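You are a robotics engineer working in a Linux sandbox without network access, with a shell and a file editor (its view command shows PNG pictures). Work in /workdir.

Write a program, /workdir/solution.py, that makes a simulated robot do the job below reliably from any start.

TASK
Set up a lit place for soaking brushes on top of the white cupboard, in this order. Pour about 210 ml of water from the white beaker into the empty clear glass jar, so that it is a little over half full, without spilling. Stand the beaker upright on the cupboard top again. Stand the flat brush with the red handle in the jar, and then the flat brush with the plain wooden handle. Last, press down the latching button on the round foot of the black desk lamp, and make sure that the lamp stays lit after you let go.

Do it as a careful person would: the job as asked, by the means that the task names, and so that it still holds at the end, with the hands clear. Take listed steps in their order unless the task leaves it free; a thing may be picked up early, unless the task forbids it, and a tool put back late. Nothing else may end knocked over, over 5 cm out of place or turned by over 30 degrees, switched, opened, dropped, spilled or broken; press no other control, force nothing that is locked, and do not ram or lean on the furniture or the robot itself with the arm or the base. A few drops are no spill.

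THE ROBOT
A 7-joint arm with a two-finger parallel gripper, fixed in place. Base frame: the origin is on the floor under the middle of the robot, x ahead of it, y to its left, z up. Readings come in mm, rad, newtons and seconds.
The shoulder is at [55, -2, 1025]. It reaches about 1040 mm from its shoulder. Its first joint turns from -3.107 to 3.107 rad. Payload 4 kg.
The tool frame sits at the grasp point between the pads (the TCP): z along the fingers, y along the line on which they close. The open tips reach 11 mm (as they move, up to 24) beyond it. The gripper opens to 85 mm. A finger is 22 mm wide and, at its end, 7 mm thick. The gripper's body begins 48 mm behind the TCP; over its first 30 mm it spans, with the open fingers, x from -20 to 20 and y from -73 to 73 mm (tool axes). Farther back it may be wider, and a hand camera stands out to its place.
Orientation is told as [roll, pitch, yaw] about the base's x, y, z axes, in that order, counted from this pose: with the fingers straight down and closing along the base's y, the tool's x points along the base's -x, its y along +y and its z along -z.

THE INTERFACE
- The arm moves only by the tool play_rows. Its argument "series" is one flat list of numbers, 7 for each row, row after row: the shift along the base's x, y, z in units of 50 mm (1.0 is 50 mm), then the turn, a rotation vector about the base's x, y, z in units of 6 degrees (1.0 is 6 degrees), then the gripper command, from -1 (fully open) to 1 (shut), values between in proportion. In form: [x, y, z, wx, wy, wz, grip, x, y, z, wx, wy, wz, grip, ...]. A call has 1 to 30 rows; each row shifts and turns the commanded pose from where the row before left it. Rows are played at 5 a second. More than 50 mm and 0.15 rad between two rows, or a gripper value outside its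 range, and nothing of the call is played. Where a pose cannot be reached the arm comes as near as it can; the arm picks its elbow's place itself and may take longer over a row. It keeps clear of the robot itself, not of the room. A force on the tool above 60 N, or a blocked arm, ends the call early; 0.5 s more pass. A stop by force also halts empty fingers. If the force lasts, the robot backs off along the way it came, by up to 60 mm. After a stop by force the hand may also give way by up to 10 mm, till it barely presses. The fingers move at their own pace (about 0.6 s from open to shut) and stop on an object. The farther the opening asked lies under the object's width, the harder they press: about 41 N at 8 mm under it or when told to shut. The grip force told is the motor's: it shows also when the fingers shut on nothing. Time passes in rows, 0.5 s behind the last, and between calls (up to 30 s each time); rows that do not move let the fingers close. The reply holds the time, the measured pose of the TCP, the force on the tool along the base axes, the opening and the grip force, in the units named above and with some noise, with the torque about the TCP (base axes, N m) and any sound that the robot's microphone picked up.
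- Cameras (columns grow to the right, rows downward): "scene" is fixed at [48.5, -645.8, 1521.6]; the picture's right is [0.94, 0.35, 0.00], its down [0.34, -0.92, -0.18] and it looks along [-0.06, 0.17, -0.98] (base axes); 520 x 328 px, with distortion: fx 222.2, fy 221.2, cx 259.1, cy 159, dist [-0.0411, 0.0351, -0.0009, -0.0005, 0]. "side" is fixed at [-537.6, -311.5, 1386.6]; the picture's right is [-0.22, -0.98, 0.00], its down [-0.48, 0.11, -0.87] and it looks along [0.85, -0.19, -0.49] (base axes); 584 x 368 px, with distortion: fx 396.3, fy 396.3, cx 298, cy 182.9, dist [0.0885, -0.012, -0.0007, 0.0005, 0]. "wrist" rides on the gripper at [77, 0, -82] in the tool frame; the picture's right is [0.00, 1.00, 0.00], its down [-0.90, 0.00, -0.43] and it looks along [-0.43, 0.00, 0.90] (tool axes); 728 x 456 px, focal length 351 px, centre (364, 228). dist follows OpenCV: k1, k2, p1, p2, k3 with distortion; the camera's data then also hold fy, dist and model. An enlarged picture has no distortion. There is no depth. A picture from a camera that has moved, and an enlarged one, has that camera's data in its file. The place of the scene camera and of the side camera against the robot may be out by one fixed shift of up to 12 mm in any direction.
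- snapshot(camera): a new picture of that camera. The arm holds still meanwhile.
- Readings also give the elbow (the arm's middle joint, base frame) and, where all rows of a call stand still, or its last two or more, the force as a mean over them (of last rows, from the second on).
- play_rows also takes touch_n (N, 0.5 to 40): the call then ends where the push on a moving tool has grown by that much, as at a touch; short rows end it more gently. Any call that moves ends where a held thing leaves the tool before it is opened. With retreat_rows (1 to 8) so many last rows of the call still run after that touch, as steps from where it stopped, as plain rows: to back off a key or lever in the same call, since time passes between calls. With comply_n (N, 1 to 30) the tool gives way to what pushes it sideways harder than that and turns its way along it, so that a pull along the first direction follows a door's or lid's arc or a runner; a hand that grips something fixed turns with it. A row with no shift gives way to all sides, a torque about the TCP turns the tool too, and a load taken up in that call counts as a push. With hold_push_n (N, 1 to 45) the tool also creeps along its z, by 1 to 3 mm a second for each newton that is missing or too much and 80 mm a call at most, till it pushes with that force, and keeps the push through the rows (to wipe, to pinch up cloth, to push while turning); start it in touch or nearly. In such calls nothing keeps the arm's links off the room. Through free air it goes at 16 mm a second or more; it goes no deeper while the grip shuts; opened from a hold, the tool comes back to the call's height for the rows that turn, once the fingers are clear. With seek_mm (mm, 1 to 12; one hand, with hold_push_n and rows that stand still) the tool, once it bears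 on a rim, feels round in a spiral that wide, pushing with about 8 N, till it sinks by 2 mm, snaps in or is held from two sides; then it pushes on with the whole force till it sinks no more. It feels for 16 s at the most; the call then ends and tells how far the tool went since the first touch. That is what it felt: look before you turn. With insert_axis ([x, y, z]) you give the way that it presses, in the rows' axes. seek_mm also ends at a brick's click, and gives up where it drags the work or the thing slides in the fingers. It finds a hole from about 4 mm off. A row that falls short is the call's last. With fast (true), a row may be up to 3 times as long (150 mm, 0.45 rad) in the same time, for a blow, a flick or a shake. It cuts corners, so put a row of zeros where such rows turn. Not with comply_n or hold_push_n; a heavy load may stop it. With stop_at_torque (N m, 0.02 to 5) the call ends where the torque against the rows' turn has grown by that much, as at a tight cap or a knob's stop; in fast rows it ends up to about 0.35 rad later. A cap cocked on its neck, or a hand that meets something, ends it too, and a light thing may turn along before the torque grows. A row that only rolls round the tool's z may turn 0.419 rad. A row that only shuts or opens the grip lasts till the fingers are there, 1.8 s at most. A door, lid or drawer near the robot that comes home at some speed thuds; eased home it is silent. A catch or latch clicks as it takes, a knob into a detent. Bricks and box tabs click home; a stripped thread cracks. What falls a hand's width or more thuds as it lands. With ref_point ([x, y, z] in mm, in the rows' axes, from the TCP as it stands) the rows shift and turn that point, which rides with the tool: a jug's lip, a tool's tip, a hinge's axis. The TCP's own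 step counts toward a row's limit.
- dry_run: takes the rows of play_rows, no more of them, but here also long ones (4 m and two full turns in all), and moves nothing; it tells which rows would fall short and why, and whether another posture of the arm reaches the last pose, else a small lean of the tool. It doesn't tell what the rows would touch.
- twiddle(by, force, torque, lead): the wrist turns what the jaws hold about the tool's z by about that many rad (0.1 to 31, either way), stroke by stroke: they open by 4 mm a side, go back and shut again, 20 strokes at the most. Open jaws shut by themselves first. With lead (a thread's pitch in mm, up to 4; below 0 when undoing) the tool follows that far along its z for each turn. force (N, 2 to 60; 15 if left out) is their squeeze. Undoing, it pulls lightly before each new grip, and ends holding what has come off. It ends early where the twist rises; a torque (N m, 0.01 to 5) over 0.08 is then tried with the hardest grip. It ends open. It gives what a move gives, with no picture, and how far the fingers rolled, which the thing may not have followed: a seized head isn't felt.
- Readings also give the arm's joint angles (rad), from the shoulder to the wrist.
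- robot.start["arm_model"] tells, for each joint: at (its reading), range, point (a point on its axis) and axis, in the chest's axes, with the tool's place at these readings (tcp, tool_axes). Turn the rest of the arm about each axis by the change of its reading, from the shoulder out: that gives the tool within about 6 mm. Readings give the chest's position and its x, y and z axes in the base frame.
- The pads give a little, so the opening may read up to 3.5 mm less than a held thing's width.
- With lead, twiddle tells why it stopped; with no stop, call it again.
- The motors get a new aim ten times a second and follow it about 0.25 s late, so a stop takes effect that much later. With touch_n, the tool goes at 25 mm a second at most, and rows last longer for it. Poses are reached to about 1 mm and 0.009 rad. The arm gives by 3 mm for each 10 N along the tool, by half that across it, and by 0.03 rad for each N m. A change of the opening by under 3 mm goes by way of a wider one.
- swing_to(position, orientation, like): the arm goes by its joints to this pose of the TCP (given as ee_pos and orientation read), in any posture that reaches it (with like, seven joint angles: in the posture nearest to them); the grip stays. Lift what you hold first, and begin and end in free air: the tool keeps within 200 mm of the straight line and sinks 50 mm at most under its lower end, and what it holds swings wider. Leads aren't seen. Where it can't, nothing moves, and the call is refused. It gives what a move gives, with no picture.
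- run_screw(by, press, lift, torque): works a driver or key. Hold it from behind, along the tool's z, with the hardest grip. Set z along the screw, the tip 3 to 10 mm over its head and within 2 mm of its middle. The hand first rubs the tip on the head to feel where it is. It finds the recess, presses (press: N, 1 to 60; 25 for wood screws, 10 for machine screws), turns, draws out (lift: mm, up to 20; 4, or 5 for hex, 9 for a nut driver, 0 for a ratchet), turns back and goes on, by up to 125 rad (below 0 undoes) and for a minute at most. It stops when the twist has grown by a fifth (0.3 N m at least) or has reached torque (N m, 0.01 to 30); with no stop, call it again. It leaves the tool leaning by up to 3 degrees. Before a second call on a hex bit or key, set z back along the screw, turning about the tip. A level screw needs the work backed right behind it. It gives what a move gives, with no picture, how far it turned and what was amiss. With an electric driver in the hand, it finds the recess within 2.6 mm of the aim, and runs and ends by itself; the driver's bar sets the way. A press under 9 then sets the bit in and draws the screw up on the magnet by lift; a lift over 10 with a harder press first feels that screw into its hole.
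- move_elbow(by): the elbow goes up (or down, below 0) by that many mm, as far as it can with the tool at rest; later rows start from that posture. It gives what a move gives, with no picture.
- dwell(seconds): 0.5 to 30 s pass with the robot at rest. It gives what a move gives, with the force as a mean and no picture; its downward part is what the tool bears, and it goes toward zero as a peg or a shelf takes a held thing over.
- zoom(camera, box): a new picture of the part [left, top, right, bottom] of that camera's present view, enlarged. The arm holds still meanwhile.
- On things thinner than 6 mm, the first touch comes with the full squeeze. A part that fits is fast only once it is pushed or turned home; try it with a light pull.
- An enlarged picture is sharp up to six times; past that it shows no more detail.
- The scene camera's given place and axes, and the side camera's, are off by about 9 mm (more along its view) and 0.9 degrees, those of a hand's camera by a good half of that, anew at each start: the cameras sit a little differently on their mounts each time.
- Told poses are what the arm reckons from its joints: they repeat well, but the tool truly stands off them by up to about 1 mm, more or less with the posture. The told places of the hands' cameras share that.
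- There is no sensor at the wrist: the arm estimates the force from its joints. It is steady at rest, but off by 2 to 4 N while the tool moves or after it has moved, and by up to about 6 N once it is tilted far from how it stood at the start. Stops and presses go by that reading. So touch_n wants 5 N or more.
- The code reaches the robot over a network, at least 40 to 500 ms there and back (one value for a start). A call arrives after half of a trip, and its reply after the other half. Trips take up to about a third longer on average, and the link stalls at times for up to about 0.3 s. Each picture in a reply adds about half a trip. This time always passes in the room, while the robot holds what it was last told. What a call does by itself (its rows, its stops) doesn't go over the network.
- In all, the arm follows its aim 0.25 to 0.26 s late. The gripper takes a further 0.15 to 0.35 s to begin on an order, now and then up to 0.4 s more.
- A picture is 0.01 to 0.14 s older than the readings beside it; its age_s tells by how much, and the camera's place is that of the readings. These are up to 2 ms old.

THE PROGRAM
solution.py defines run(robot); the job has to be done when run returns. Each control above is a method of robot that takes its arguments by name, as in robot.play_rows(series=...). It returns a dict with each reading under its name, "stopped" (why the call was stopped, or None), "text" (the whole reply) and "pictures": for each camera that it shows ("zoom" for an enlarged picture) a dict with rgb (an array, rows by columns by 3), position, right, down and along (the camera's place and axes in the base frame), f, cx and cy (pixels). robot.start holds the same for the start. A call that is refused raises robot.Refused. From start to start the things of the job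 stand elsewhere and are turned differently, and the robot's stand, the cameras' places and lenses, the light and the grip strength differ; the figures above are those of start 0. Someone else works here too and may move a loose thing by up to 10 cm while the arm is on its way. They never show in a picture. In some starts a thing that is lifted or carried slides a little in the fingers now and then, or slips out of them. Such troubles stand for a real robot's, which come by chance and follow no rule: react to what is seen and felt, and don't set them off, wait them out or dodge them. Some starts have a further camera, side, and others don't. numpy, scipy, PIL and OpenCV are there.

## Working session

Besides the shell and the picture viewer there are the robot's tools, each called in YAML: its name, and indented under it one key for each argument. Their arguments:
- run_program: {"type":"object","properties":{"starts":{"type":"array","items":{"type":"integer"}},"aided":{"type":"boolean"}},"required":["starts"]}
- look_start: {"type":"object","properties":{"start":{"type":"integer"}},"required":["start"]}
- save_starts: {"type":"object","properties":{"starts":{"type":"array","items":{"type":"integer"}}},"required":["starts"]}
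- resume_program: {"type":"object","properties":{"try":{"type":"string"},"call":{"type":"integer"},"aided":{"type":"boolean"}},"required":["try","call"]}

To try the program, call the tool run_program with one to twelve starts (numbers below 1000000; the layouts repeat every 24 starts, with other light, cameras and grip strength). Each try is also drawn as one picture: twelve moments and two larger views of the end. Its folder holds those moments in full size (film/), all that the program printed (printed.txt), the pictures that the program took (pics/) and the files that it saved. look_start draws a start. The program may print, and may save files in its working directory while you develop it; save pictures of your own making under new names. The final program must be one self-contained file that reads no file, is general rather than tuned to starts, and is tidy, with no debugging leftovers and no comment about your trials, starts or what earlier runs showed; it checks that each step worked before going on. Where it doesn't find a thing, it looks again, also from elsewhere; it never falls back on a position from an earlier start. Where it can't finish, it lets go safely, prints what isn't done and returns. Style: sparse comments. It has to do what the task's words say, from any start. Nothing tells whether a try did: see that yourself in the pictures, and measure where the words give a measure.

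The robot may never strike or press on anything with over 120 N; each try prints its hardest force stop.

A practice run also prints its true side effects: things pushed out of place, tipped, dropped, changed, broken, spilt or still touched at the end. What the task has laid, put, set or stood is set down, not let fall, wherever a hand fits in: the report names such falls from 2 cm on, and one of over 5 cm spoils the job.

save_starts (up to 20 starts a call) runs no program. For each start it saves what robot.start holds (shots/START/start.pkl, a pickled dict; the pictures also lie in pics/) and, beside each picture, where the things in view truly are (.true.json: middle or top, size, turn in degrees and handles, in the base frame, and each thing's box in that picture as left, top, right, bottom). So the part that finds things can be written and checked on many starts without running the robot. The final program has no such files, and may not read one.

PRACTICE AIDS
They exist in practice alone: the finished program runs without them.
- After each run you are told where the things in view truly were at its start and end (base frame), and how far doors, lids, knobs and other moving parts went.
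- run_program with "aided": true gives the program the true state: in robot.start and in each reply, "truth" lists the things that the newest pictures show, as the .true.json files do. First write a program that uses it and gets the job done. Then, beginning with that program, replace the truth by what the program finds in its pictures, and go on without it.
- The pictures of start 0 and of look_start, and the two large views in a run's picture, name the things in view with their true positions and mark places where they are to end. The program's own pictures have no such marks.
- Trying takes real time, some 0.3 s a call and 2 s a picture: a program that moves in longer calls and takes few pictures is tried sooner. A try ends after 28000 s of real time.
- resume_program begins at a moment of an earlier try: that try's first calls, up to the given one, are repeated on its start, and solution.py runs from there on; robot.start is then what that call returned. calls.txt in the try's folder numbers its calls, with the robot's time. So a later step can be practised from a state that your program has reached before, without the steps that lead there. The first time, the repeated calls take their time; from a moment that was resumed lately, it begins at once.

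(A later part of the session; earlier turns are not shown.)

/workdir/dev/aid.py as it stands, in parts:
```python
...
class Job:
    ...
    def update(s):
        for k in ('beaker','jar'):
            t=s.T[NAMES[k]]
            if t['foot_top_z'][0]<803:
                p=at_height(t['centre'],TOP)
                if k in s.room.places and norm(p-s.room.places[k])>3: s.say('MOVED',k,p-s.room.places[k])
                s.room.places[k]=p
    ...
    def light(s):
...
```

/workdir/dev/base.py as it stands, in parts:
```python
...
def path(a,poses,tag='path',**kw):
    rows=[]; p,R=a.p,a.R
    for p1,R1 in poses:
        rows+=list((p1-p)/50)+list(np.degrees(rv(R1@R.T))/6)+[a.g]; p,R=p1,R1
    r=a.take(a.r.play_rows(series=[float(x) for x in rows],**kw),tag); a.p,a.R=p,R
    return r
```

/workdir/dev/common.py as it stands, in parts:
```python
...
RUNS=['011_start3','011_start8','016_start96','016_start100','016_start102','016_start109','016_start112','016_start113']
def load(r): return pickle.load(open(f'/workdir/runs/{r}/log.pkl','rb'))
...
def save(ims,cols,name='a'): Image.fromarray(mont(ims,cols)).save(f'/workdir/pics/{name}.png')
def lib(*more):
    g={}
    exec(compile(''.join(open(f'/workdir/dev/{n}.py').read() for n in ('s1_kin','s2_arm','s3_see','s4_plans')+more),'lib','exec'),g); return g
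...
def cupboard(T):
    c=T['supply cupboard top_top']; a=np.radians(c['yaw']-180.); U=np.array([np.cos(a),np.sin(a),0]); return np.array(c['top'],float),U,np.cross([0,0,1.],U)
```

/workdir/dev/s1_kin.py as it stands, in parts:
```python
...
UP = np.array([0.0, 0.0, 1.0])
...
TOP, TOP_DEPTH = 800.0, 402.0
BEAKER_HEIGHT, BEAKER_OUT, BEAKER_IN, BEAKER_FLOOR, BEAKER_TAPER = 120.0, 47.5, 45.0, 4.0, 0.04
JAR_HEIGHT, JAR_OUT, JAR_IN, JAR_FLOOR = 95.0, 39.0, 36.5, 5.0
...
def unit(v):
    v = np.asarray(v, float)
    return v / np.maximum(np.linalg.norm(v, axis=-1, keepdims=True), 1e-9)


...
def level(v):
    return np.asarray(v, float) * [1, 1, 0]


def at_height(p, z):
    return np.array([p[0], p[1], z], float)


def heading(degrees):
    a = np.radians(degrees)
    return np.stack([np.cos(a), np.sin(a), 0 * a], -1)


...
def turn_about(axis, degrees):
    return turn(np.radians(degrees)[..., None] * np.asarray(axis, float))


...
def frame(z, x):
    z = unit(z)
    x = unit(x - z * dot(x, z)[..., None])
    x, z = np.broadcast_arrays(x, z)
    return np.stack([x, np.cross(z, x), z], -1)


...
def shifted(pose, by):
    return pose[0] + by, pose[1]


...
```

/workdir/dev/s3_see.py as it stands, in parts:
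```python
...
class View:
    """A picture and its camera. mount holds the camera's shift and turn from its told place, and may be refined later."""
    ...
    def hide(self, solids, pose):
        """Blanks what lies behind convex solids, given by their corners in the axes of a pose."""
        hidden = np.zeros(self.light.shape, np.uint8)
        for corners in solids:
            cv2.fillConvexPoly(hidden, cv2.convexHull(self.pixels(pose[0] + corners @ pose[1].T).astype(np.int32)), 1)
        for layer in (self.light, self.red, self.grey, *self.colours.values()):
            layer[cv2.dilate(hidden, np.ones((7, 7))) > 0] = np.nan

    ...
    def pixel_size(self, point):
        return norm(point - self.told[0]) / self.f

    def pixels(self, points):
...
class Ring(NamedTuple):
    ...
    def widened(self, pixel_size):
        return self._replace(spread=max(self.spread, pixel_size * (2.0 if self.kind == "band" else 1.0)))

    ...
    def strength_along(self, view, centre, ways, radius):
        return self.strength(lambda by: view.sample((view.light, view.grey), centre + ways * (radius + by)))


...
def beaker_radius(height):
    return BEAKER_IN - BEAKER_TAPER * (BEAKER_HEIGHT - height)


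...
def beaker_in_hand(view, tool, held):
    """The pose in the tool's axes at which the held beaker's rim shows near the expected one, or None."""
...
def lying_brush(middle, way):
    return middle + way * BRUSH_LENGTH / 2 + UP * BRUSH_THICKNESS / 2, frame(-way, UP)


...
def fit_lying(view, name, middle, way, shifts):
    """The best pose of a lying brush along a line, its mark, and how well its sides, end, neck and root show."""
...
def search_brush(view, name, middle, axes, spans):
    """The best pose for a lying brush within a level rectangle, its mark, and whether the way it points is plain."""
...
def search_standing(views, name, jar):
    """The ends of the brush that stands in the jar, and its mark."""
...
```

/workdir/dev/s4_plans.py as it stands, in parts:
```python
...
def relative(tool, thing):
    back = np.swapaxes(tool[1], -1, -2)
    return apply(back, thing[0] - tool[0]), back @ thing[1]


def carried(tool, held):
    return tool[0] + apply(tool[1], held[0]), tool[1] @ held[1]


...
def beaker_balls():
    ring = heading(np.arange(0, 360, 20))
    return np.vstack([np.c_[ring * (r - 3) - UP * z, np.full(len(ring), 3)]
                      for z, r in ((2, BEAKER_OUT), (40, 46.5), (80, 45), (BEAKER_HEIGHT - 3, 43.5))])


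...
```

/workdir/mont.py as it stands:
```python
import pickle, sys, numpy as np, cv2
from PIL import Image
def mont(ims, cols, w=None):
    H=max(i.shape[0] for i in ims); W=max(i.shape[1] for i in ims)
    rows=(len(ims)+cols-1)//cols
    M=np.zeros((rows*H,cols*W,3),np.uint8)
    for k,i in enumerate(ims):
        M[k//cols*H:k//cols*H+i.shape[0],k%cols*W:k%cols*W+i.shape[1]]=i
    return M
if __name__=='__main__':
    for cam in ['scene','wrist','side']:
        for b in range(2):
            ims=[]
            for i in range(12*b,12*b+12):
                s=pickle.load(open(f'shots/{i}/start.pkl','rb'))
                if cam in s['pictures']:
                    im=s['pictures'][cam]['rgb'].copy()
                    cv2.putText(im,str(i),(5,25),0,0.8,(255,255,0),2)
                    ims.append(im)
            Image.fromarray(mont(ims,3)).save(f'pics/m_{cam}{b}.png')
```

```bash
cd /workdir; cat summ2.py; python3 - <<'E'
import sys; sys.path.insert(0,'dev')
from common import *
import summ2
for i in range(24):
    T=summ2.load(i); C,U,V=cupboard(T); sh=np.array([55,-2,1025.])
    uv=lambda p:'%4d %4d'%((np.array(p)-C)@U,(np.array(p)-C)@V)
    s=pickle.load(open(f'shots/{i}/start.pkl','rb'))
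    print(i,'yaw %.0f'%(T['supply cupboard top_top']['yaw']-180),'sh',uv(sh),'tcp',uv(s['ee_pos']),*[k[:5]+' '+uv(T[k]['centre'])+(' %4d'%((T[k]['yaw']-T['supply cupboard top_top']['yaw']+360)%360-180) if 'brush' in k or 'rag' in k else '') for k in ('white beaker','water jar','red flat brush','wooden paste brush','paint rag')],list(s['pictures']))
print({k:{a:b for a,b in v.items() if a!='box'} for k,v in T.items() if 'cupboard' in k or 'rag' in k or 'lamp' in k})
print(s.keys())
E
cat runs/016_start96/out.txt | cut -c1-200 | tail -22; cat runs/016_start96/printed.txt
```

```text
import pickle, json, glob, sys, numpy as np
def load(i):
    T={}
    for f in glob.glob(f'shots/{i}/pics/*.true.json'):
        for t in json.load(open(f))['things']:
            T[t['name']+('_top' if 'top' in t else '')]=t
    return T
if __name__=='__main__':
  for i in range(24):
    T=load(i)
    c=T['supply cupboard top_top']; a=np.radians(c['yaw']-180)
    R=np.array([[np.cos(a),np.sin(a)],[-np.sin(a),np.cos(a)]])
    f=lambda p:(R@(np.array(p[:2])-c['top'][:2])).round().astype(int).tolist()
    w=lambda y:int((y-(c['yaw']-180)+180)%360-180)
    s=pickle.load(open(f'shots/{i}/start.pkl','rb'))
    print(i,int(c['yaw']),'sh',f([55,-2]),'ee',f(s['ee_pos']),'bk',f(T['white beaker']['centre']),'jar',f(T['water jar']['centre']),'red',f(T['red flat brush']['centre']),w(T['red flat brush']['yaw']),'wood',f(T['wooden paste brush']['centre']),w(T['wooden paste brush']['yaw']),'sw',f(T['desk lamp switch']['centre']) if 'desk lamp switch' in T else None, 'cam',f(s['pictures']['scene']['position']),int(s['pictures']['scene']['position'][2]))
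    if 'desk lamp' in T: print(T['desk lamp'],f(T['desk lamp']['centre']))
jar want [-1.22  0.78  0.    0.95  0.2   1.12 -0.4 ] got [-1.23  0.79 -0.02  0.95  0.21  1.12 -0.41]
jar want [-1.41  0.83  0.    0.67 -0.19  1.33 -1.68] got [-1.4   0.82  0.03  0.68 -0.21  1.33 -1.68]
beaker want [-1.43  0.3   0.    1.61  0.2   1.19 -0.72] got [-1.43  0.3  -0.    1.61  0.2   1.19 -0.73]
beaker want [-1.33  0.28  0.    1.52  0.37  1.32  0.68] got [-1.31  0.27  0.03  1.53  0.36  1.31  0.68]
beaker [np.int64(420), np.int64(1), np.int64(35)] [-2.09  0.27  0.    1.84 -0.69  1.13  1.9 ]
opening 9.2
opening 8.4
true [33.0, -473.0, 982.0] 3 thought [  33.31 -476.53  983.11]
pour [ 0.  0. 95.] [-1.  0.  0.]
true [313.0, -739.0, 936.0] 43 thought [ 310.88 -740.04  934.89] 42.941001719864154
END 74.5
poured True [-1.91  0.93 -0.71  1.37 -0.93  0.36  0.53]
true [307.0, -739.0, 940.0] 60 thought [ 304.68 -739.65  938.28] 59.62211466609111
true [30.0, -474.0, 870.0] 1 thought [  29.59 -476.64  871.54] 0.042888543177151475
set False [0.6  0.03 1.47] contact_force: [-0.8, 0.9, 0.5]
level want [-1.56  0.71  0.    1.25 -0.52  0.86  0.75] got [-1.55  0.7   0.03  1.26 -0.55  0.85  0.76]
level want [-1.59  0.62  0.    1.65 -1.2   0.57  0.37] got [-1.59  0.62 -0.    1.65 -1.21  0.56  0.38]
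red_look want [-1.07  0.56  0.    1.45 -0.16  0.85  0.1 ] got [-1.05  0.56  0.04  1.46 -0.2   0.85  0.12]
grip red ([np.int64(130), np.int64(0), np.int64(-8), np.int64(1)], array([-1.08,  0.96,  0.  ,  0.61, -0.12,  1.5 , -0.5 ]), np.float64(-48.96999281295631))
touch False [-0.2  -0.06 -1.27] contact_force: [1.1, -0.8, 3.7]
at [ 0.1  -0.26  2.03]
opening 0.0 contact_force: [0.1, 0.1, 3.8]
Traceback (most recent call last):
  File "solution.py", line 829, in run
    j.survey(); j.pour(); j.stand('red',24); j.stand('wood',30); j.light()
                          ~~~~~~~^^^^^^^^^^
  File "solution.py", line 792, in stand
    got=s.pick(k,f[0],f[1],br)
  File "solution.py", line 773, in pick
    arm.move(keys[3:4],8); s.snap(k+'_low'); s.inhand(k,held,'low')
    ~~~~~~~~^^^^^^^^^^^^^
  File "solution.py", line 289, in move
    raise Failed("the arm was stopped on its way")
<run_path>.Failed: the arm was stopped on its way
 e: [0.02, 0.17, -0.13]
opening: 0.0
gripper_force: 16.6
joint angles: [-1.056, 1.038, 0.024, 0.84, -0.148, 1.194, -0.471]
elbow: [233.9, -318.0, 1238.1]
joints allow a turn about the tool's z of: [2.793, -3.84]
chest position: [0.1, 0.2, 1024.8]
chest axes: [[1.0, 0.0, 0.0], [0.0, 1.0, 0.0], [0.0, 0.0, 1.0]]
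stopped in row 3: the held thing left the tool; the commanded pose is now the measured oneTraceback (most recent call last):
  File "<stdin>", line 8, in <module>
KeyError: 'yaw'
```

```bash
cd /workdir; grep -H -E "MOVED|LOST|relay|NO LOOK" runs/01[16]_*/out.txt | cut -c1-220; grep -H -E "^(touch|at |opening|floor|in |set |lay |press)" runs/016_start10[029]/out.txt runs/016_start11[23]/out.txt | cut -c1-150
```

```text
runs/011_start3/out.txt:MOVED beaker [-3.  2.  0.]
runs/011_start3/out.txt:relay [np.int64(85), np.int64(0), np.int64(0), np.int64(1)] [-0.48  0.8   0.    0.94 -0.    1.4  -0.45] [ 664.38 -222.23  805.  ]
runs/016_start100/out.txt:MOVED beaker [-3. -1.  0.]
runs/016_start100/out.txt:relay [np.int64(85), np.int64(-15), np.int64(-8), np.int64(1)] [-0.86  0.52  0.    1.51 -0.04  0.82 -0.37] [ 494.  -351.4  805. ]
runs/016_start100/out.txt:MOVED late red
runs/016_start100/out.txt:relay [np.int64(100), np.int64(-15), np.int64(-8), np.int64(1)] [-0.72  0.53  0.    1.49  0.07  0.83 -0.71] [ 494.  -351.4  805. ]
runs/016_start102/out.txt:MOVED beaker [ 0. -4.  0.]
runs/016_start109/out.txt:MOVED late red
runs/016_start112/out.txt:relay [np.int64(85), np.int64(0), np.int64(8), np.int64(-1)] [-0.57  0.65  0.    1.23  0.11  1.16 -2.4 ] [ 492.27 -389.75  805.  ]
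runs/016_start100/out.txt:opening 8.3
runs/016_start100/out.txt:opening 8.0
runs/016_start100/out.txt:set False [-0.43 -0.4   0.47] contact_force: [0.6, 2.8, 1.4]
runs/016_start100/out.txt:touch False [-0.29  0.15 -0.87] contact_force: [-2.1, 0.1, 3.4]
runs/016_start100/out.txt:at [-0.09  0.15  2.13]
runs/016_start100/out.txt:opening 0.0 contact_force: [-2.3, 0.4, 7.6]
runs/016_start102/out.txt:opening 8.8
runs/016_start102/out.txt:opening 7.6
runs/016_start102/out.txt:set False [-0.19 -0.84  1.87] contact_force: [-0.3, 1.5, 3.3]
runs/016_start102/out.txt:touch False [-0.17  0.17 -2.59] contact_force: [-0.6, 0.6, 2.2]
runs/016_start102/out.txt:at [0.03 0.17 0.01]
runs/016_start102/out.txt:opening 9.7 contact_force: [-0.5, 0.1, 1.0]
runs/016_start102/out.txt:in True [0.48 0.12 7.34]
runs/016_start102/out.txt:floor True [ 1.48  0.72 -4.16] contact_force: [1.2, 1.8, 5.3]
runs/016_start102/out.txt:in seen True err(tool) [-0.34  0.07 -0.44] op 9.7 {'centre': [557.0, -510.0, 894.0], 'size': [200.0, 24.0, 10.0], 'yaw': -13
runs/016_start102/out.txt:touch False [ 0.75  0.18 -2.44] contact_force: [-0.8, 1.2, 1.1]
runs/016_start102/out.txt:at [-0.35  0.08  0.66]
runs/016_start102/out.txt:opening 9.7 contact_force: [-0.4, 0.9, -0.5]
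runs/016_start102/out.txt:in True [-0.19 -0.2   8.12]
runs/016_start102/out.txt:floor False [-0.39 -0.1  -1.68] contact_force: [-1.2, 0.4, 5.7]
runs/016_start102/out.txt:in seen True err(tool) [ 0.22 -0.38 -1.3 ] op 9.7 {'centre': [511.0, -543.0, 906.0], 'size': [200.0, 30.0, 10.0], 'yaw': 37.
runs/016_start102/out.txt:press True [ 0.01 -0.29 -2.55] clock: 231.1
runs/016_start102/out.txt:opening: 0.0
runs/016_start102/out.txt:opening: 0.0
runs/016_start109/out.txt:opening 7.2
runs/016_start109/out.txt:opening 6.8
runs/016_start109/out.txt:set False [0.39 0.36 0.67] contact_force: [-1.1, -0.1, -0.2]
runs/016_start109/out.txt:touch False [-0.33  0.13 -3.19] contact_force: [-1.9, 0.4, 2.8]
runs/016_start109/out.txt:at [ 0.57 -0.37 -0.59]
runs/016_start109/out.txt:opening 9.6 contact_force: [-2.2, 0.5, -0.5]
runs/016_start109/out.txt:in True [-0.18 -0.48  8.22]
runs/016_start109/out.txt:floor True [-0.68  0.02 -5.38] contact_force: [-1.1, 0.1, 3.7]
runs/016_start109/out.txt:in seen True err(tool) [ 0.9  -0.56 -1.56] op 9.6 {'centre': [305.0, -411.0, 892.0], 'size': [200.0, 24.0, 10.0], 'yaw': 45.
runs/016_start109/out.txt:touch False [-0.11 -0.14 -3.19] contact_force: [-1.5, 0.5, 2.0]
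runs/016_start109/out.txt:at [ 0.09 -0.14 -0.79]
runs/016_start109/out.txt:opening 9.6 contact_force: [-0.8, -0.2, -0.4]
runs/016_start109/out.txt:in True [-0.11 -0.47  8.11]
runs/016_start109/out.txt:floor False [ 0.49 -0.07 -0.59] contact_force: [-3.3, 1.3, 3.0]
runs/016_start109/out.txt:in seen True err(tool) [0.43 0.3  2.98] op 9.6 {'centre': [352.0, -378.0, 906.0], 'size': [200.0, 30.0, 10.0], 'yaw': -142.0
runs/016_start109/out.txt:press False [ 0.41  0.16 -2.4 ] clock: 271.5
runs/016_start109/out.txt:opening: 0.0
runs/016_start109/out.txt:opening: 0.0
runs/016_start112/out.txt:opening 9.2
runs/016_start112/out.txt:opening 8.9
runs/016_start112/out.txt:set False [ 0.74 -0.56  1.37] contact_force: [-1.4, 1.1, -1.7]
runs/016_start112/out.txt:touch False [-0.47  0.33 -2.24] contact_force: [-0.9, 2.6, 2.0]
runs/016_start112/out.txt:at [-0.27  0.03  0.56]
runs/016_start112/out.txt:opening 9.6 contact_force: [0.4, 1.7, -1.9]
runs/016_start112/out.txt:in True [0.55 0.23 7.5 ]
runs/016_start112/out.txt:floor True [-0.55 -0.47 -4.5 ] contact_force: [-0.9, 0.4, 1.7]
runs/016_start112/out.txt:in seen True err(tool) [ 0.67  0.86 -0.2 ] op 9.6 {'centre': [380.0, -486.0, 894.0], 'size': [200.0, 24.0, 10.0], 'yaw': 15.
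runs/016_start112/out.txt:touch False [-0.42 -0.29 -1.27] contact_force: [-0.6, 1.7, 1.5]
runs/016_start112/out.txt:at [0.28 0.41 1.23]
runs/016_start112/out.txt:opening 0.0 contact_force: [0.9, 3.7, 6.9]
runs/016_start113/out.txt:opening 8.7
runs/016_start113/out.txt:opening 8.5
runs/016_start113/out.txt:set False [ 0.24 -1.04  1.17] contact_force: [-0.7, -0.5, -0.6]
runs/016_start113/out.txt:touch False [ 0.38  0.62 -1.49] contact_force: [-0.3, -1.0, 0.1]
runs/016_start113/out.txt:at [-0.42 -0.18  2.11]
runs/016_start113/out.txt:opening 9.7 contact_force: [0.3, -0.3, -1.4]
runs/016_start113/out.txt:in True [-0.34 -0.41  7.6 ]
runs/016_start113/out.txt:floor True [-0.74 -1.61 -3.6 ] contact_force: [0.4, -1.4, 3.4]
runs/016_start113/out.txt:in seen True err(tool) [-1.16  0.1  -0.52] op 9.7 {'centre': [575.0, -496.0, 894.0], 'size': [200.0, 24.0, 10.0], 'yaw': 45.
runs/016_start113/out.txt:touch False [-0.21  0.28 -1.4 ] contact_force: [-1.2, -2.1, 0.5]
runs/016_start113/out.txt:at [ 0.79 -0.12  1.7 ]
runs/016_start113/out.txt:opening 9.7 contact_force: [0.5, -2.3, 0.0]
runs/016_start113/out.txt:in False [ 0.72  1.   39.67]
runs/016_start113/out.txt:floor False [-0.68  0.4  26.27] contact_force: [2.9, 0.6, -0.6]
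runs/016_start113/out.txt:in seen True err(tool) [-0.06  0.54 -3.74] op 9.2 {'centre': [614.0, -452.0, 934.0], 'size': [200.0, 30.0, 10.0], 'yaw': -12
runs/016_start113/out.txt:press False [ 0.31 -0.04 -0.7 ] clock: 245.2
runs/016_start113/out.txt:opening: 0.0
runs/016_start113/out.txt:opening: 0.0
```

```bash
cd /workdir; python3 - <<'E' 2>&1 | tail -32
import sys,io,contextlib; sys.path.insert(0,'dev')
from common import *
import summ2
for i in range(24):
    T=summ2.load(i); C,U,V=cupboard(T); sh=np.array([55,-2,1025.])
    uv=lambda p:'%4d %4d'%((np.array(p)-C)@U,(np.array(p)-C)@V)
    s=pickle.load(open(f'shots/{i}/start.pkl','rb'))
    print(i,'yaw %.0f'%(T['supply cupboard top_top']['yaw']-180),'sh',uv(sh),'tcp',uv(s['ee_pos']),*[k[:5]+' '+uv(T[k]['centre'])+(' %4d'%((T[k].get('yaw',0)-T['supply cupboard top_top']['yaw']+360)%360-180) if 'brush' in k else '') for k in ('white beaker','water jar','red flat brush','wooden paste brush','paint rag')],len(s['pictures']))
print({k:{a:b for a,b in v.items() if a!='box'} for k,v in T.items() if 'top' in k or 'rag' in k or 'lamp' in k})
print(s.keys())
E
```

```text
0 yaw 0 sh -295  596 tcp -275  228 white -321  121 water -107 -143 red f   79   46   89 woode   -9  -27  -81 paint -125   64 3
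1 yaw -315 sh -212  557 tcp  -20  300 white -340 -124 water -208 -144 red f  133  112   92 woode  -56  -97  -91 paint -125   64 3
2 yaw 0 sh -345  496 tcp -296  136 white -344 -142 water -305   72 red f  104  -45  -98 woode -127  -92   85 paint -125   64 3
Traceback (most recent call last):
  File "<stdin>", line 8, in <module>
KeyError: 'paint rag'
```

```bash
cd /workdir; python3 - <<'E' 2>&1 | tail -32
import sys,io,contextlib; sys.path.insert(0,'dev')
from common import *
import summ2
for i in range(24):
    T=summ2.load(i); C,U,V=cupboard(T); sh=np.array([55,-2,1025.])
    uv=lambda p:'%4d %4d'%((np.array(p)-C)@U,(np.array(p)-C)@V)
    s=pickle.load(open(f'shots/{i}/start.pkl','rb'))
    print(i,'yaw %.0f'%((T['supply cupboard top_top']['yaw'])%360-180),'sh',uv(sh),'tcp',uv(s['ee_pos']),*[k[:5]+' '+uv(T[k]['centre'])+(' %4d'%((T[k].get('yaw',0)-T['supply cupboard top_top']['yaw']+360)%360-180) if 'brush' in k else '') for k in ('white beaker','water jar','red flat brush','wooden paste brush','paint rag') if k in T],len(s['pictures']))
T=summ2.load(0)
print({k:{a:b for a,b in v.items() if a!='box'} for k,v in T.items() if 'top' in k or 'rag' in k or 'lamp' in k})
print(s.keys())
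E
```

```text
0 yaw 0 sh -295  596 tcp -275  228 white -321  121 water -107 -143 red f   79   46   89 woode   -9  -27  -81 paint -125   64 3
1 yaw 45 sh -212  557 tcp  -20  300 white -340 -124 water -208 -144 red f  133  112   92 woode  -56  -97  -91 paint -125   64 3
2 yaw 0 sh -345  496 tcp -296  136 white -344 -142 water -305   72 red f  104  -45  -98 woode -127  -92   85 paint -125   64 3
3 yaw 45 sh -212  557 tcp -384  246 white -336  -29 water -164 -133 red f   70  108  -90 woode  -21  -40   82 3
4 yaw 0 sh -345  496 tcp -218  168 white -333   47 water -255 -123 red f   71   31  109 woode  -34 -142   10 paint -125   64 3
5 yaw 45 sh -162  557 tcp -120  141 white -337   84 water -296  -98 red f  135    7   92 woode    0 -123 -154 paint -124   63 3
6 yaw 45 sh -263  557 tcp -224  228 white -318   24 water -294 -156 red f   69  107  -90 woode   19  100   92 paint -125   62 3
7 yaw 45 sh -212  408 tcp -366   90 white -352   24 water -333 -108 red f   67  -68   84 woode  -89  -72   80 paint -125   64 3
8 yaw 0 sh -345  496 tcp -417  122 white -338   16 water -191 -129 red f   66   17  -71 woode  -51  -92  -80 paint -125   64 3
9 yaw 45 sh -212  457 tcp   -3  213 white -347   -9 water -164 -111 red f   92   70  -80 woode    3 -126  154 paint -124   63 3
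10 yaw 45 sh -162  458 tcp -377  166 white -309  106 water -287 -134 red f  125   22  -98 woode  -20  -55   62 paint -125   64 3
11 yaw 0 sh -295  496 tcp  -21  313 white -317   41 water -301 -111 red f   23   94   96 woode   33  -88   -6 3
12 yaw 0 sh -344  496 tcp -258  148 white -324 -100 water -175 -148 red f   88   25 -120 woode  -12   13   87 paint -124   64 3
13 yaw 45 sh -263  407 tcp -268   72 white -325  150 water -348  -58 red f   91   46  100 woode  -44 -137 -169 paint -125   62 3
14 yaw 45 sh -162  507 tcp  -98  186 white -309  143 water -351  -86 red f   77    0  -76 woode  -21 -144   -2 paint -124   63 3
15 yaw 45 sh -212  457 tcp -261  121 white -323 -130 water -176 -109 red f   99   48  -66 woode  -12 -133   19 paint -124   63 3
16 yaw 45 sh -262  457 tcp  -41  224 white -307  125 water -350 -128 red f   77   43   71 woode -156 -140  147 paint -124   63 3
17 yaw 45 sh -212  557 tcp   59  248 white -311  -38 water -166 -158 red f   82  -33  -73 woode  -25  -42   96 paint -124   63 3
18 yaw 45 sh -212  457 tcp -275  122 white -360 -123 water -243 -123 red f   52  123   70 woode    6  -94  -41 paint -124   63 3
19 yaw 0 sh -295  496 tcp   48  267 white -351  117 water -262 -143 red f   77  -37   98 woode  -27  -84 -107 paint -125   64 3
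20 yaw 45 sh -162  407 tcp -265   76 white -304  103 water -170 -142 red f   66   63 -106 woode   49 -127   43 paint -124   63 3
21 yaw 45 sh -262  408 tcp -227   79 white -353  149 water -277  -97 red f   96   27  -76 woode -119  -99  -51 paint -124   63 3
22 yaw 45 sh -212  408 tcp -417  111 white -351   26 water -227 -108 red f   62   91  132 woode    0 -116 -160 paint -125   64 3
23 yaw 45 sh -162  507 tcp    8  234 white -347   12 water -280 -147 red f   94   71  104 woode  -29  -48  -78 paint -124   63 3
{'supply cupboard top_top': {'name': 'supply cupboard top', 'top': [350.0, -598.0, 800.0], 'size': [790.0, 390.0], 'yaw': 180.0}, 'water jar_top': {'name': 'water jar', 'top': [243.0, -741.0, 805.0], 'size': [54.0, 54.0], 'yaw': -20.0}, 'desk lamp switch': {'name': 'desk lamp switch', 'centre': [553.0, -658.0, 822.0], 'handles': [[553.0, -658.0, 825.0]], 'moves': 'slides', 'axis': [0.0, 0.0, -1.0], 'now': -0.0, 'shut_open': [0.0, 2.0]}, 'paint rag': {'name': 'paint rag', 'centre': [225.0, -534.0, 801.0], 'corners': [[316.0, -630.0, 802.0], [318.0, -435.0, 802.0], [121.0, -432.0, 801.0], [120.0, -627.0, 801.0]], 'top_z': 804.0, 'own_corners': [[121.0, -432.0, 801.0], [120.0, -627.0, 801.0], [316.0, -630.0, 802.0], [318.0, -435.0, 802.0]], 'lies_open': 1.0}}
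dict_keys(['stopped', 'text', 'clock', 'ee_pos', 'orientation', 'contact_force', 'ft_torque', 'opening', 'gripper_force', 'joint angles', 'elbow', 'chest position', 'chest axes', 'pictures', 'arm_model'])
```

```bash
cd /workdir/dev; cat > t_chk.py <<'E'
from common import *
g=lib(); globals().update(g); import time
mounts=pickle.load(open('mounts.pkl','rb'))
NAMES={'red':'red flat brush','wood':'wooden paste brush'}
def water_ml(name, height):
    if name == "jar":
        return np.pi * JAR_IN ** 2 * (height - JAR_FLOOR) / 1000
    return np.pi * beaker_radius((height + BEAKER_FLOOR) / 2) ** 2 * (height - BEAKER_FLOOR) / 1000
def brimming_tilt(ml):
    tilts, z = np.arange(89.0, 5, -1), np.arange(BEAKER_FLOOR + 0.5, BEAKER_HEIGHT)[:, None]
    r = beaker_radius(z)
    a = np.arccos(np.clip((BEAKER_IN - (BEAKER_HEIGHT - z) / np.tan(np.radians(tilts))) / r, -1, 1))
    return np.interp(ml, (r ** 2 * (a - np.sin(a) * np.cos(a))).sum(0) / 1000, tilts)
V0=water_ml('beaker',71); print(V0,brimming_tilt(V0),brimming_tilt(V0-210),brimming_tilt(V0-220),brimming_tilt(V0-180))
def shows(view,ring,place):
    c=at_height(place,TOP+ring.height); ways=heading(np.arange(0,360,3))
    st=ring.widened(.9*view.pixel_size(c)).strength_along(view,c,ways[:,None],ring.radius+np.linspace(-2,2,9)[:,None])
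    seen=np.isfinite(st).all(1); return (st[seen].max(1)>.5).sum(),seen.sum()
rng=np.random.default_rng(0)
for r in RUNS:
    L=load(r); out=[]; held=None
    for n,p,T,tool,op,seen in L:
        jar=at_height(T['water jar']['centre'],TOP); k=n.split('_')[0]
        if n=='b_entry': bk=at_height(T['white beaker']['centre'],920)
        if n=='b_low':
            grip=shifted(tool,-25*UP); lip=unit(level(bk-grip[0])); lip=tool[1][:,1]*np.sign(tool[1][:,1]@lip); bk=(at_height(grip[0]+46*lip,920),frame(UP,lip)); sag=turn_about(bk[1][:,1],2.3); held=relative(grip,(grip[0]+sag@(bk[0]-grip[0])+unit(level(grip[1][:,0]))*2-bk[1][:,0],sag@bk[1]))
        if n in('beside','ready') or n.endswith('_over'):
            v=View(p,mounts[r],tool,op)
            if n in('beside','ready'):
                held=beaker_in_hand(v,tool,held) or held; b=beaker_balls(); v.hide([b[:,:3]*[1.07,1.07,1]+UP*2],carried(tool,held))
            f=[shows(v,RINGS['jar'],jar+heading(rng.uniform(0,360))*rng.uniform(12,100)) for _ in range(40)]
            out.append(f"{n} {shows(v,RINGS['jar'],jar)[0]}/{shows(v,RINGS['jar'],jar)[1]}")
            # false case: the model stays, the picture would show no ring there
            out[-1]+=' f '+' '.join(f'{a}/{b}' for a,b in sorted(f,key=lambda t:-t[0]/max(t[1],8))[:3])
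    print(r,' | '.join(out))
print('entry')
for r in RUNS:
    L=load(r); out=[]
    for n,p,T,tool,op,seen in L:
        k=n.split('_')[0]
        if k not in NAMES: continue
        t=T[NAMES[k]]; true=lying_brush(at_height(t['centre'],TOP),heading(t['yaw']))
        if n.endswith('_look'): b0=search_brush(View(p,mounts[r],tool,op),k,true[0]+100*true[1][:,2],np.eye(3),(130,130))[0]
        if n.endswith('_entry'):
            b,mark,shown=fit_lying(View(p,mounts[r],tool,op),k,b0[0]+b0[1][:,2]*100,-b0[1][:,2],np.arange(-6,7,2.))
            e=lambda b:(true[1].T@(b[0]+b[1][:,2]*150-true[0]-true[1][:,2]*150))[1:].round(1)
            out.append(f'{k} {mark:.2f} {np.round(shown,2)} was{e(b0)} now{e(b)}')
    print(r,' | '.join(out))
print('lit')
for r in RUNS:
    L=load(r); d={(n,'dist' in p):p['rgb'].astype(float)+4 for n,p,*_ in L if n in('dark','lit')}
    if ('lit',False) in d: print(r,[(np.log(d['lit',s].mean((0,1))/d['dark',s].mean((0,1))).round(2),np.percentile(np.log(d['lit',s][...,0]/d['dark',s][...,0]),[10,50,75,90]).round(2)) for s in (False,True)])
print('standing false')
for r in RUNS:
    L=load(r); out=[]
    for n,p,T,tool,op,seen in L:
        jar=at_height(T['water jar']['centre'],TOP)
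        if n in('level','red_stood','wood_stood','end'):
            out.append(n+' '+'/'.join('%.2f'%search_standing([View(p,mounts[r],tool,op)],k,jar)[1] for k in NAMES))
    print(r,' | '.join(out))
E
python3 t_chk.py
```

```text
366.0132313098507 48.0623054849506 66.16459045471944 67.10234778734088 63.46315378108161
011_start3 beside 103/103 f 15/84 19/120 12/80 | ready 5/5 f 5/13 4/12 4/12 | red_over 0/9 f 1/10 1/18 1/18 | wood_over 10/18 f 2/13 1/8 1/9
011_start8 beside 95/96 f 17/109 12/85 10/74 | ready 7/7 f 7/9 5/14 11/64 | red_over 0/9 f 0/0 0/11 0/0 | wood_over 0/10 f 7/16 2/9 3/24
016_start96 beside 97/98 f 18/120 15/120 9/99 | ready 9/9 f 0/0 0/2 0/0
016_start100 beside 90/93 f 16/80 15/79 10/77 | ready 21/21 f 8/23 3/9 6/23
016_start102 beside 119/120 f 17/120 15/120 12/102 | ready 25/25 f 10/24 7/23 2/5 | red_over 0/7 f 1/21 0/0 0/0 | wood_over 0/10 f 0/0 0/0 0/0
016_start109 beside 120/120 f 14/49 11/55 23/120 | ready 9/9 f 5/10 12/26 2/2 | red_over 0/7 f 1/8 1/8 1/9 | wood_over 0/9 f 1/10 1/11 1/11
016_start112 beside 119/120 f 12/35 18/120 15/109 | ready 19/19 f 5/16 2/6 2/9 | red_over 1/9 f 2/9 0/0 0/0
016_start113 beside 112/120 f 7/40 14/97 15/116 | ready 13/13 f 5/18 2/10 8/68 | red_over 0/9 f 1/11 1/15 0/8 | wood_over 0/0 f 0/0 0/0 0/0
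entry
011_start3 red 0.80 [0.81 0.98 0.72 0.7 ] was[0.6 0.4] now[0.3 1.3] | wood 0.70 [0.94 0.   0.71 0.81] was[-0.6  0.5] now[-1.4  1. ] | wood 0.56 [0.75 0.   0.57 0.63] was[-1.6 -0.3] now[-1.3  3.3]
011_start8 red 0.77 [0.79 0.93 0.65 0.66] was[-1.3  0.4] now[-1.1  1.6] | wood 0.72 [0.8  1.   0.61 0.38] was[0.3 0.4] now[0.6 0.2]
016_start96 red 0.84 [0.92 0.92 0.74 0.67] was[0.6 0.5] now[0.6 1.2]
016_start100 red 0.07 [0. 0. 0. 0.] was[32.5 34.7] now[38.4 44.8] | red 0.81 [0.93 0.   0.96 0.88] was[ 0.6 -0.3] now[0.5 0.6]
016_start102 red 0.77 [0.73 0.95 0.61 0.84] was[-0.2  0.1] now[0.1 1.2] | wood 0.64 [0.7  0.88 0.18 0.68] was[ 0.6 -1.3] now[0.1 0.1]
016_start109 red 0.00 [0. 0. 0. 0.] was[28.8 48.6] now[37.3 54.9] | red 0.63 [0.67 0.44 0.65 0.67] was[1.4 1. ] now[1.1 2.8] | wood 0.73 [0.81 0.87 0.73 0.38] was[ 0.2 -1.9] now[ 0.6 -0.5]
016_start112 red 0.75 [0.81 0.52 0.75 0.81] was[-0.  -0.1] now[0.2 0.9] | wood 0.88 [0.89 0.89 0.88 0.85] was[-0.7  0.1] now[-0.6 -1.6]
016_start113 red 0.77 [0.75 0.94 0.61 0.79] was[ 1.2 -0.7] now[1.3 0. ] | wood 0.83 [0.89 0.97 0.47 0.91] was[-1.  -0.5] now[-1.1  1.1]
lit
016_start102 [(array([0.57, 0.45, 0.34]), array([0.2 , 0.5 , 0.76, 0.84])), (array([0.09, 0.05, 0.02]), array([-0.03,  0.04,  0.11,  0.25]))]
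016_start109 [(array([0.42, 0.32, 0.23]), array([0.09, 0.43, 0.57, 0.68])), (array([0.06, 0.03, 0.01]), array([-0.05,  0.01,  0.09,  0.27]))]
016_start113 [(array([0.61, 0.48, 0.35]), array([0.18, 0.67, 0.78, 0.88])), (array([0.07, 0.04, 0.02]), array([-0.02,  0.03,  0.07,  0.19]))]
standing false
011_start3 level 0.14/0.24 | level 0.00/0.13 | red_stood 0.71/0.20 | wood_stood 0.72/0.87
011_start8 level 0.23/0.32 | level 0.12/0.12 | red_stood 0.84/0.21 | wood_stood 0.86/0.90
016_start96 level 0.21/0.33 | level 0.08/0.21
016_start100 level 0.00/0.27 | level 0.05/0.27
016_start102 level 0.10/0.08 | level 0.10/0.08 | red_stood 0.77/0.02 | wood_stood 0.83/0.71 | end 0.80/0.62
016_start109 level 0.11/0.20 | level 0.00/0.12 | red_stood 0.90/0.30 | wood_stood 0.94/0.86 | end 0.91/0.66
016_start112 level 0.11/0.19 | level 0.15/0.15 | red_stood 0.85/0.39
016_start113 level 0.23/0.29 | level 0.10/0.17 | red_stood 0.82/0.00 | wood_stood 0.59/0.81 | end 0.66/0.64
```

```bash
cd /workdir/dev; cat > t_over.py <<'E'
from common import *
globals().update(lib()); mounts=pickle.load(open('mounts.pkl','rb')); ims=[]
for r in ('011_start3','016_start102','016_start109'):
    for n,p,T,tool,op,_ in load(r):
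        if n.endswith(('_over','_in')):
            v=View(p,mounts[r],tool,op); im=np.clip(p['rgb']*1.4,0,255).astype(np.uint8)
            im[np.isnan(v.light)&(np.indices(v.light.shape).sum(0)%6==0)]=(0,0,255)
            for u in v.pixels(at_height(T['water jar']['centre'],895)+heading(np.arange(0,360,10))*37.4): cv2.circle(im,tuple(u.astype(int).tolist()),2,(255,0,0),-1)
            ims.append(cv2.resize(im,None,fx=.65,fy=.65,interpolation=cv2.INTER_AREA))
save(ims,4)
E
python3 t_over.py
```

```text
(no output)
```

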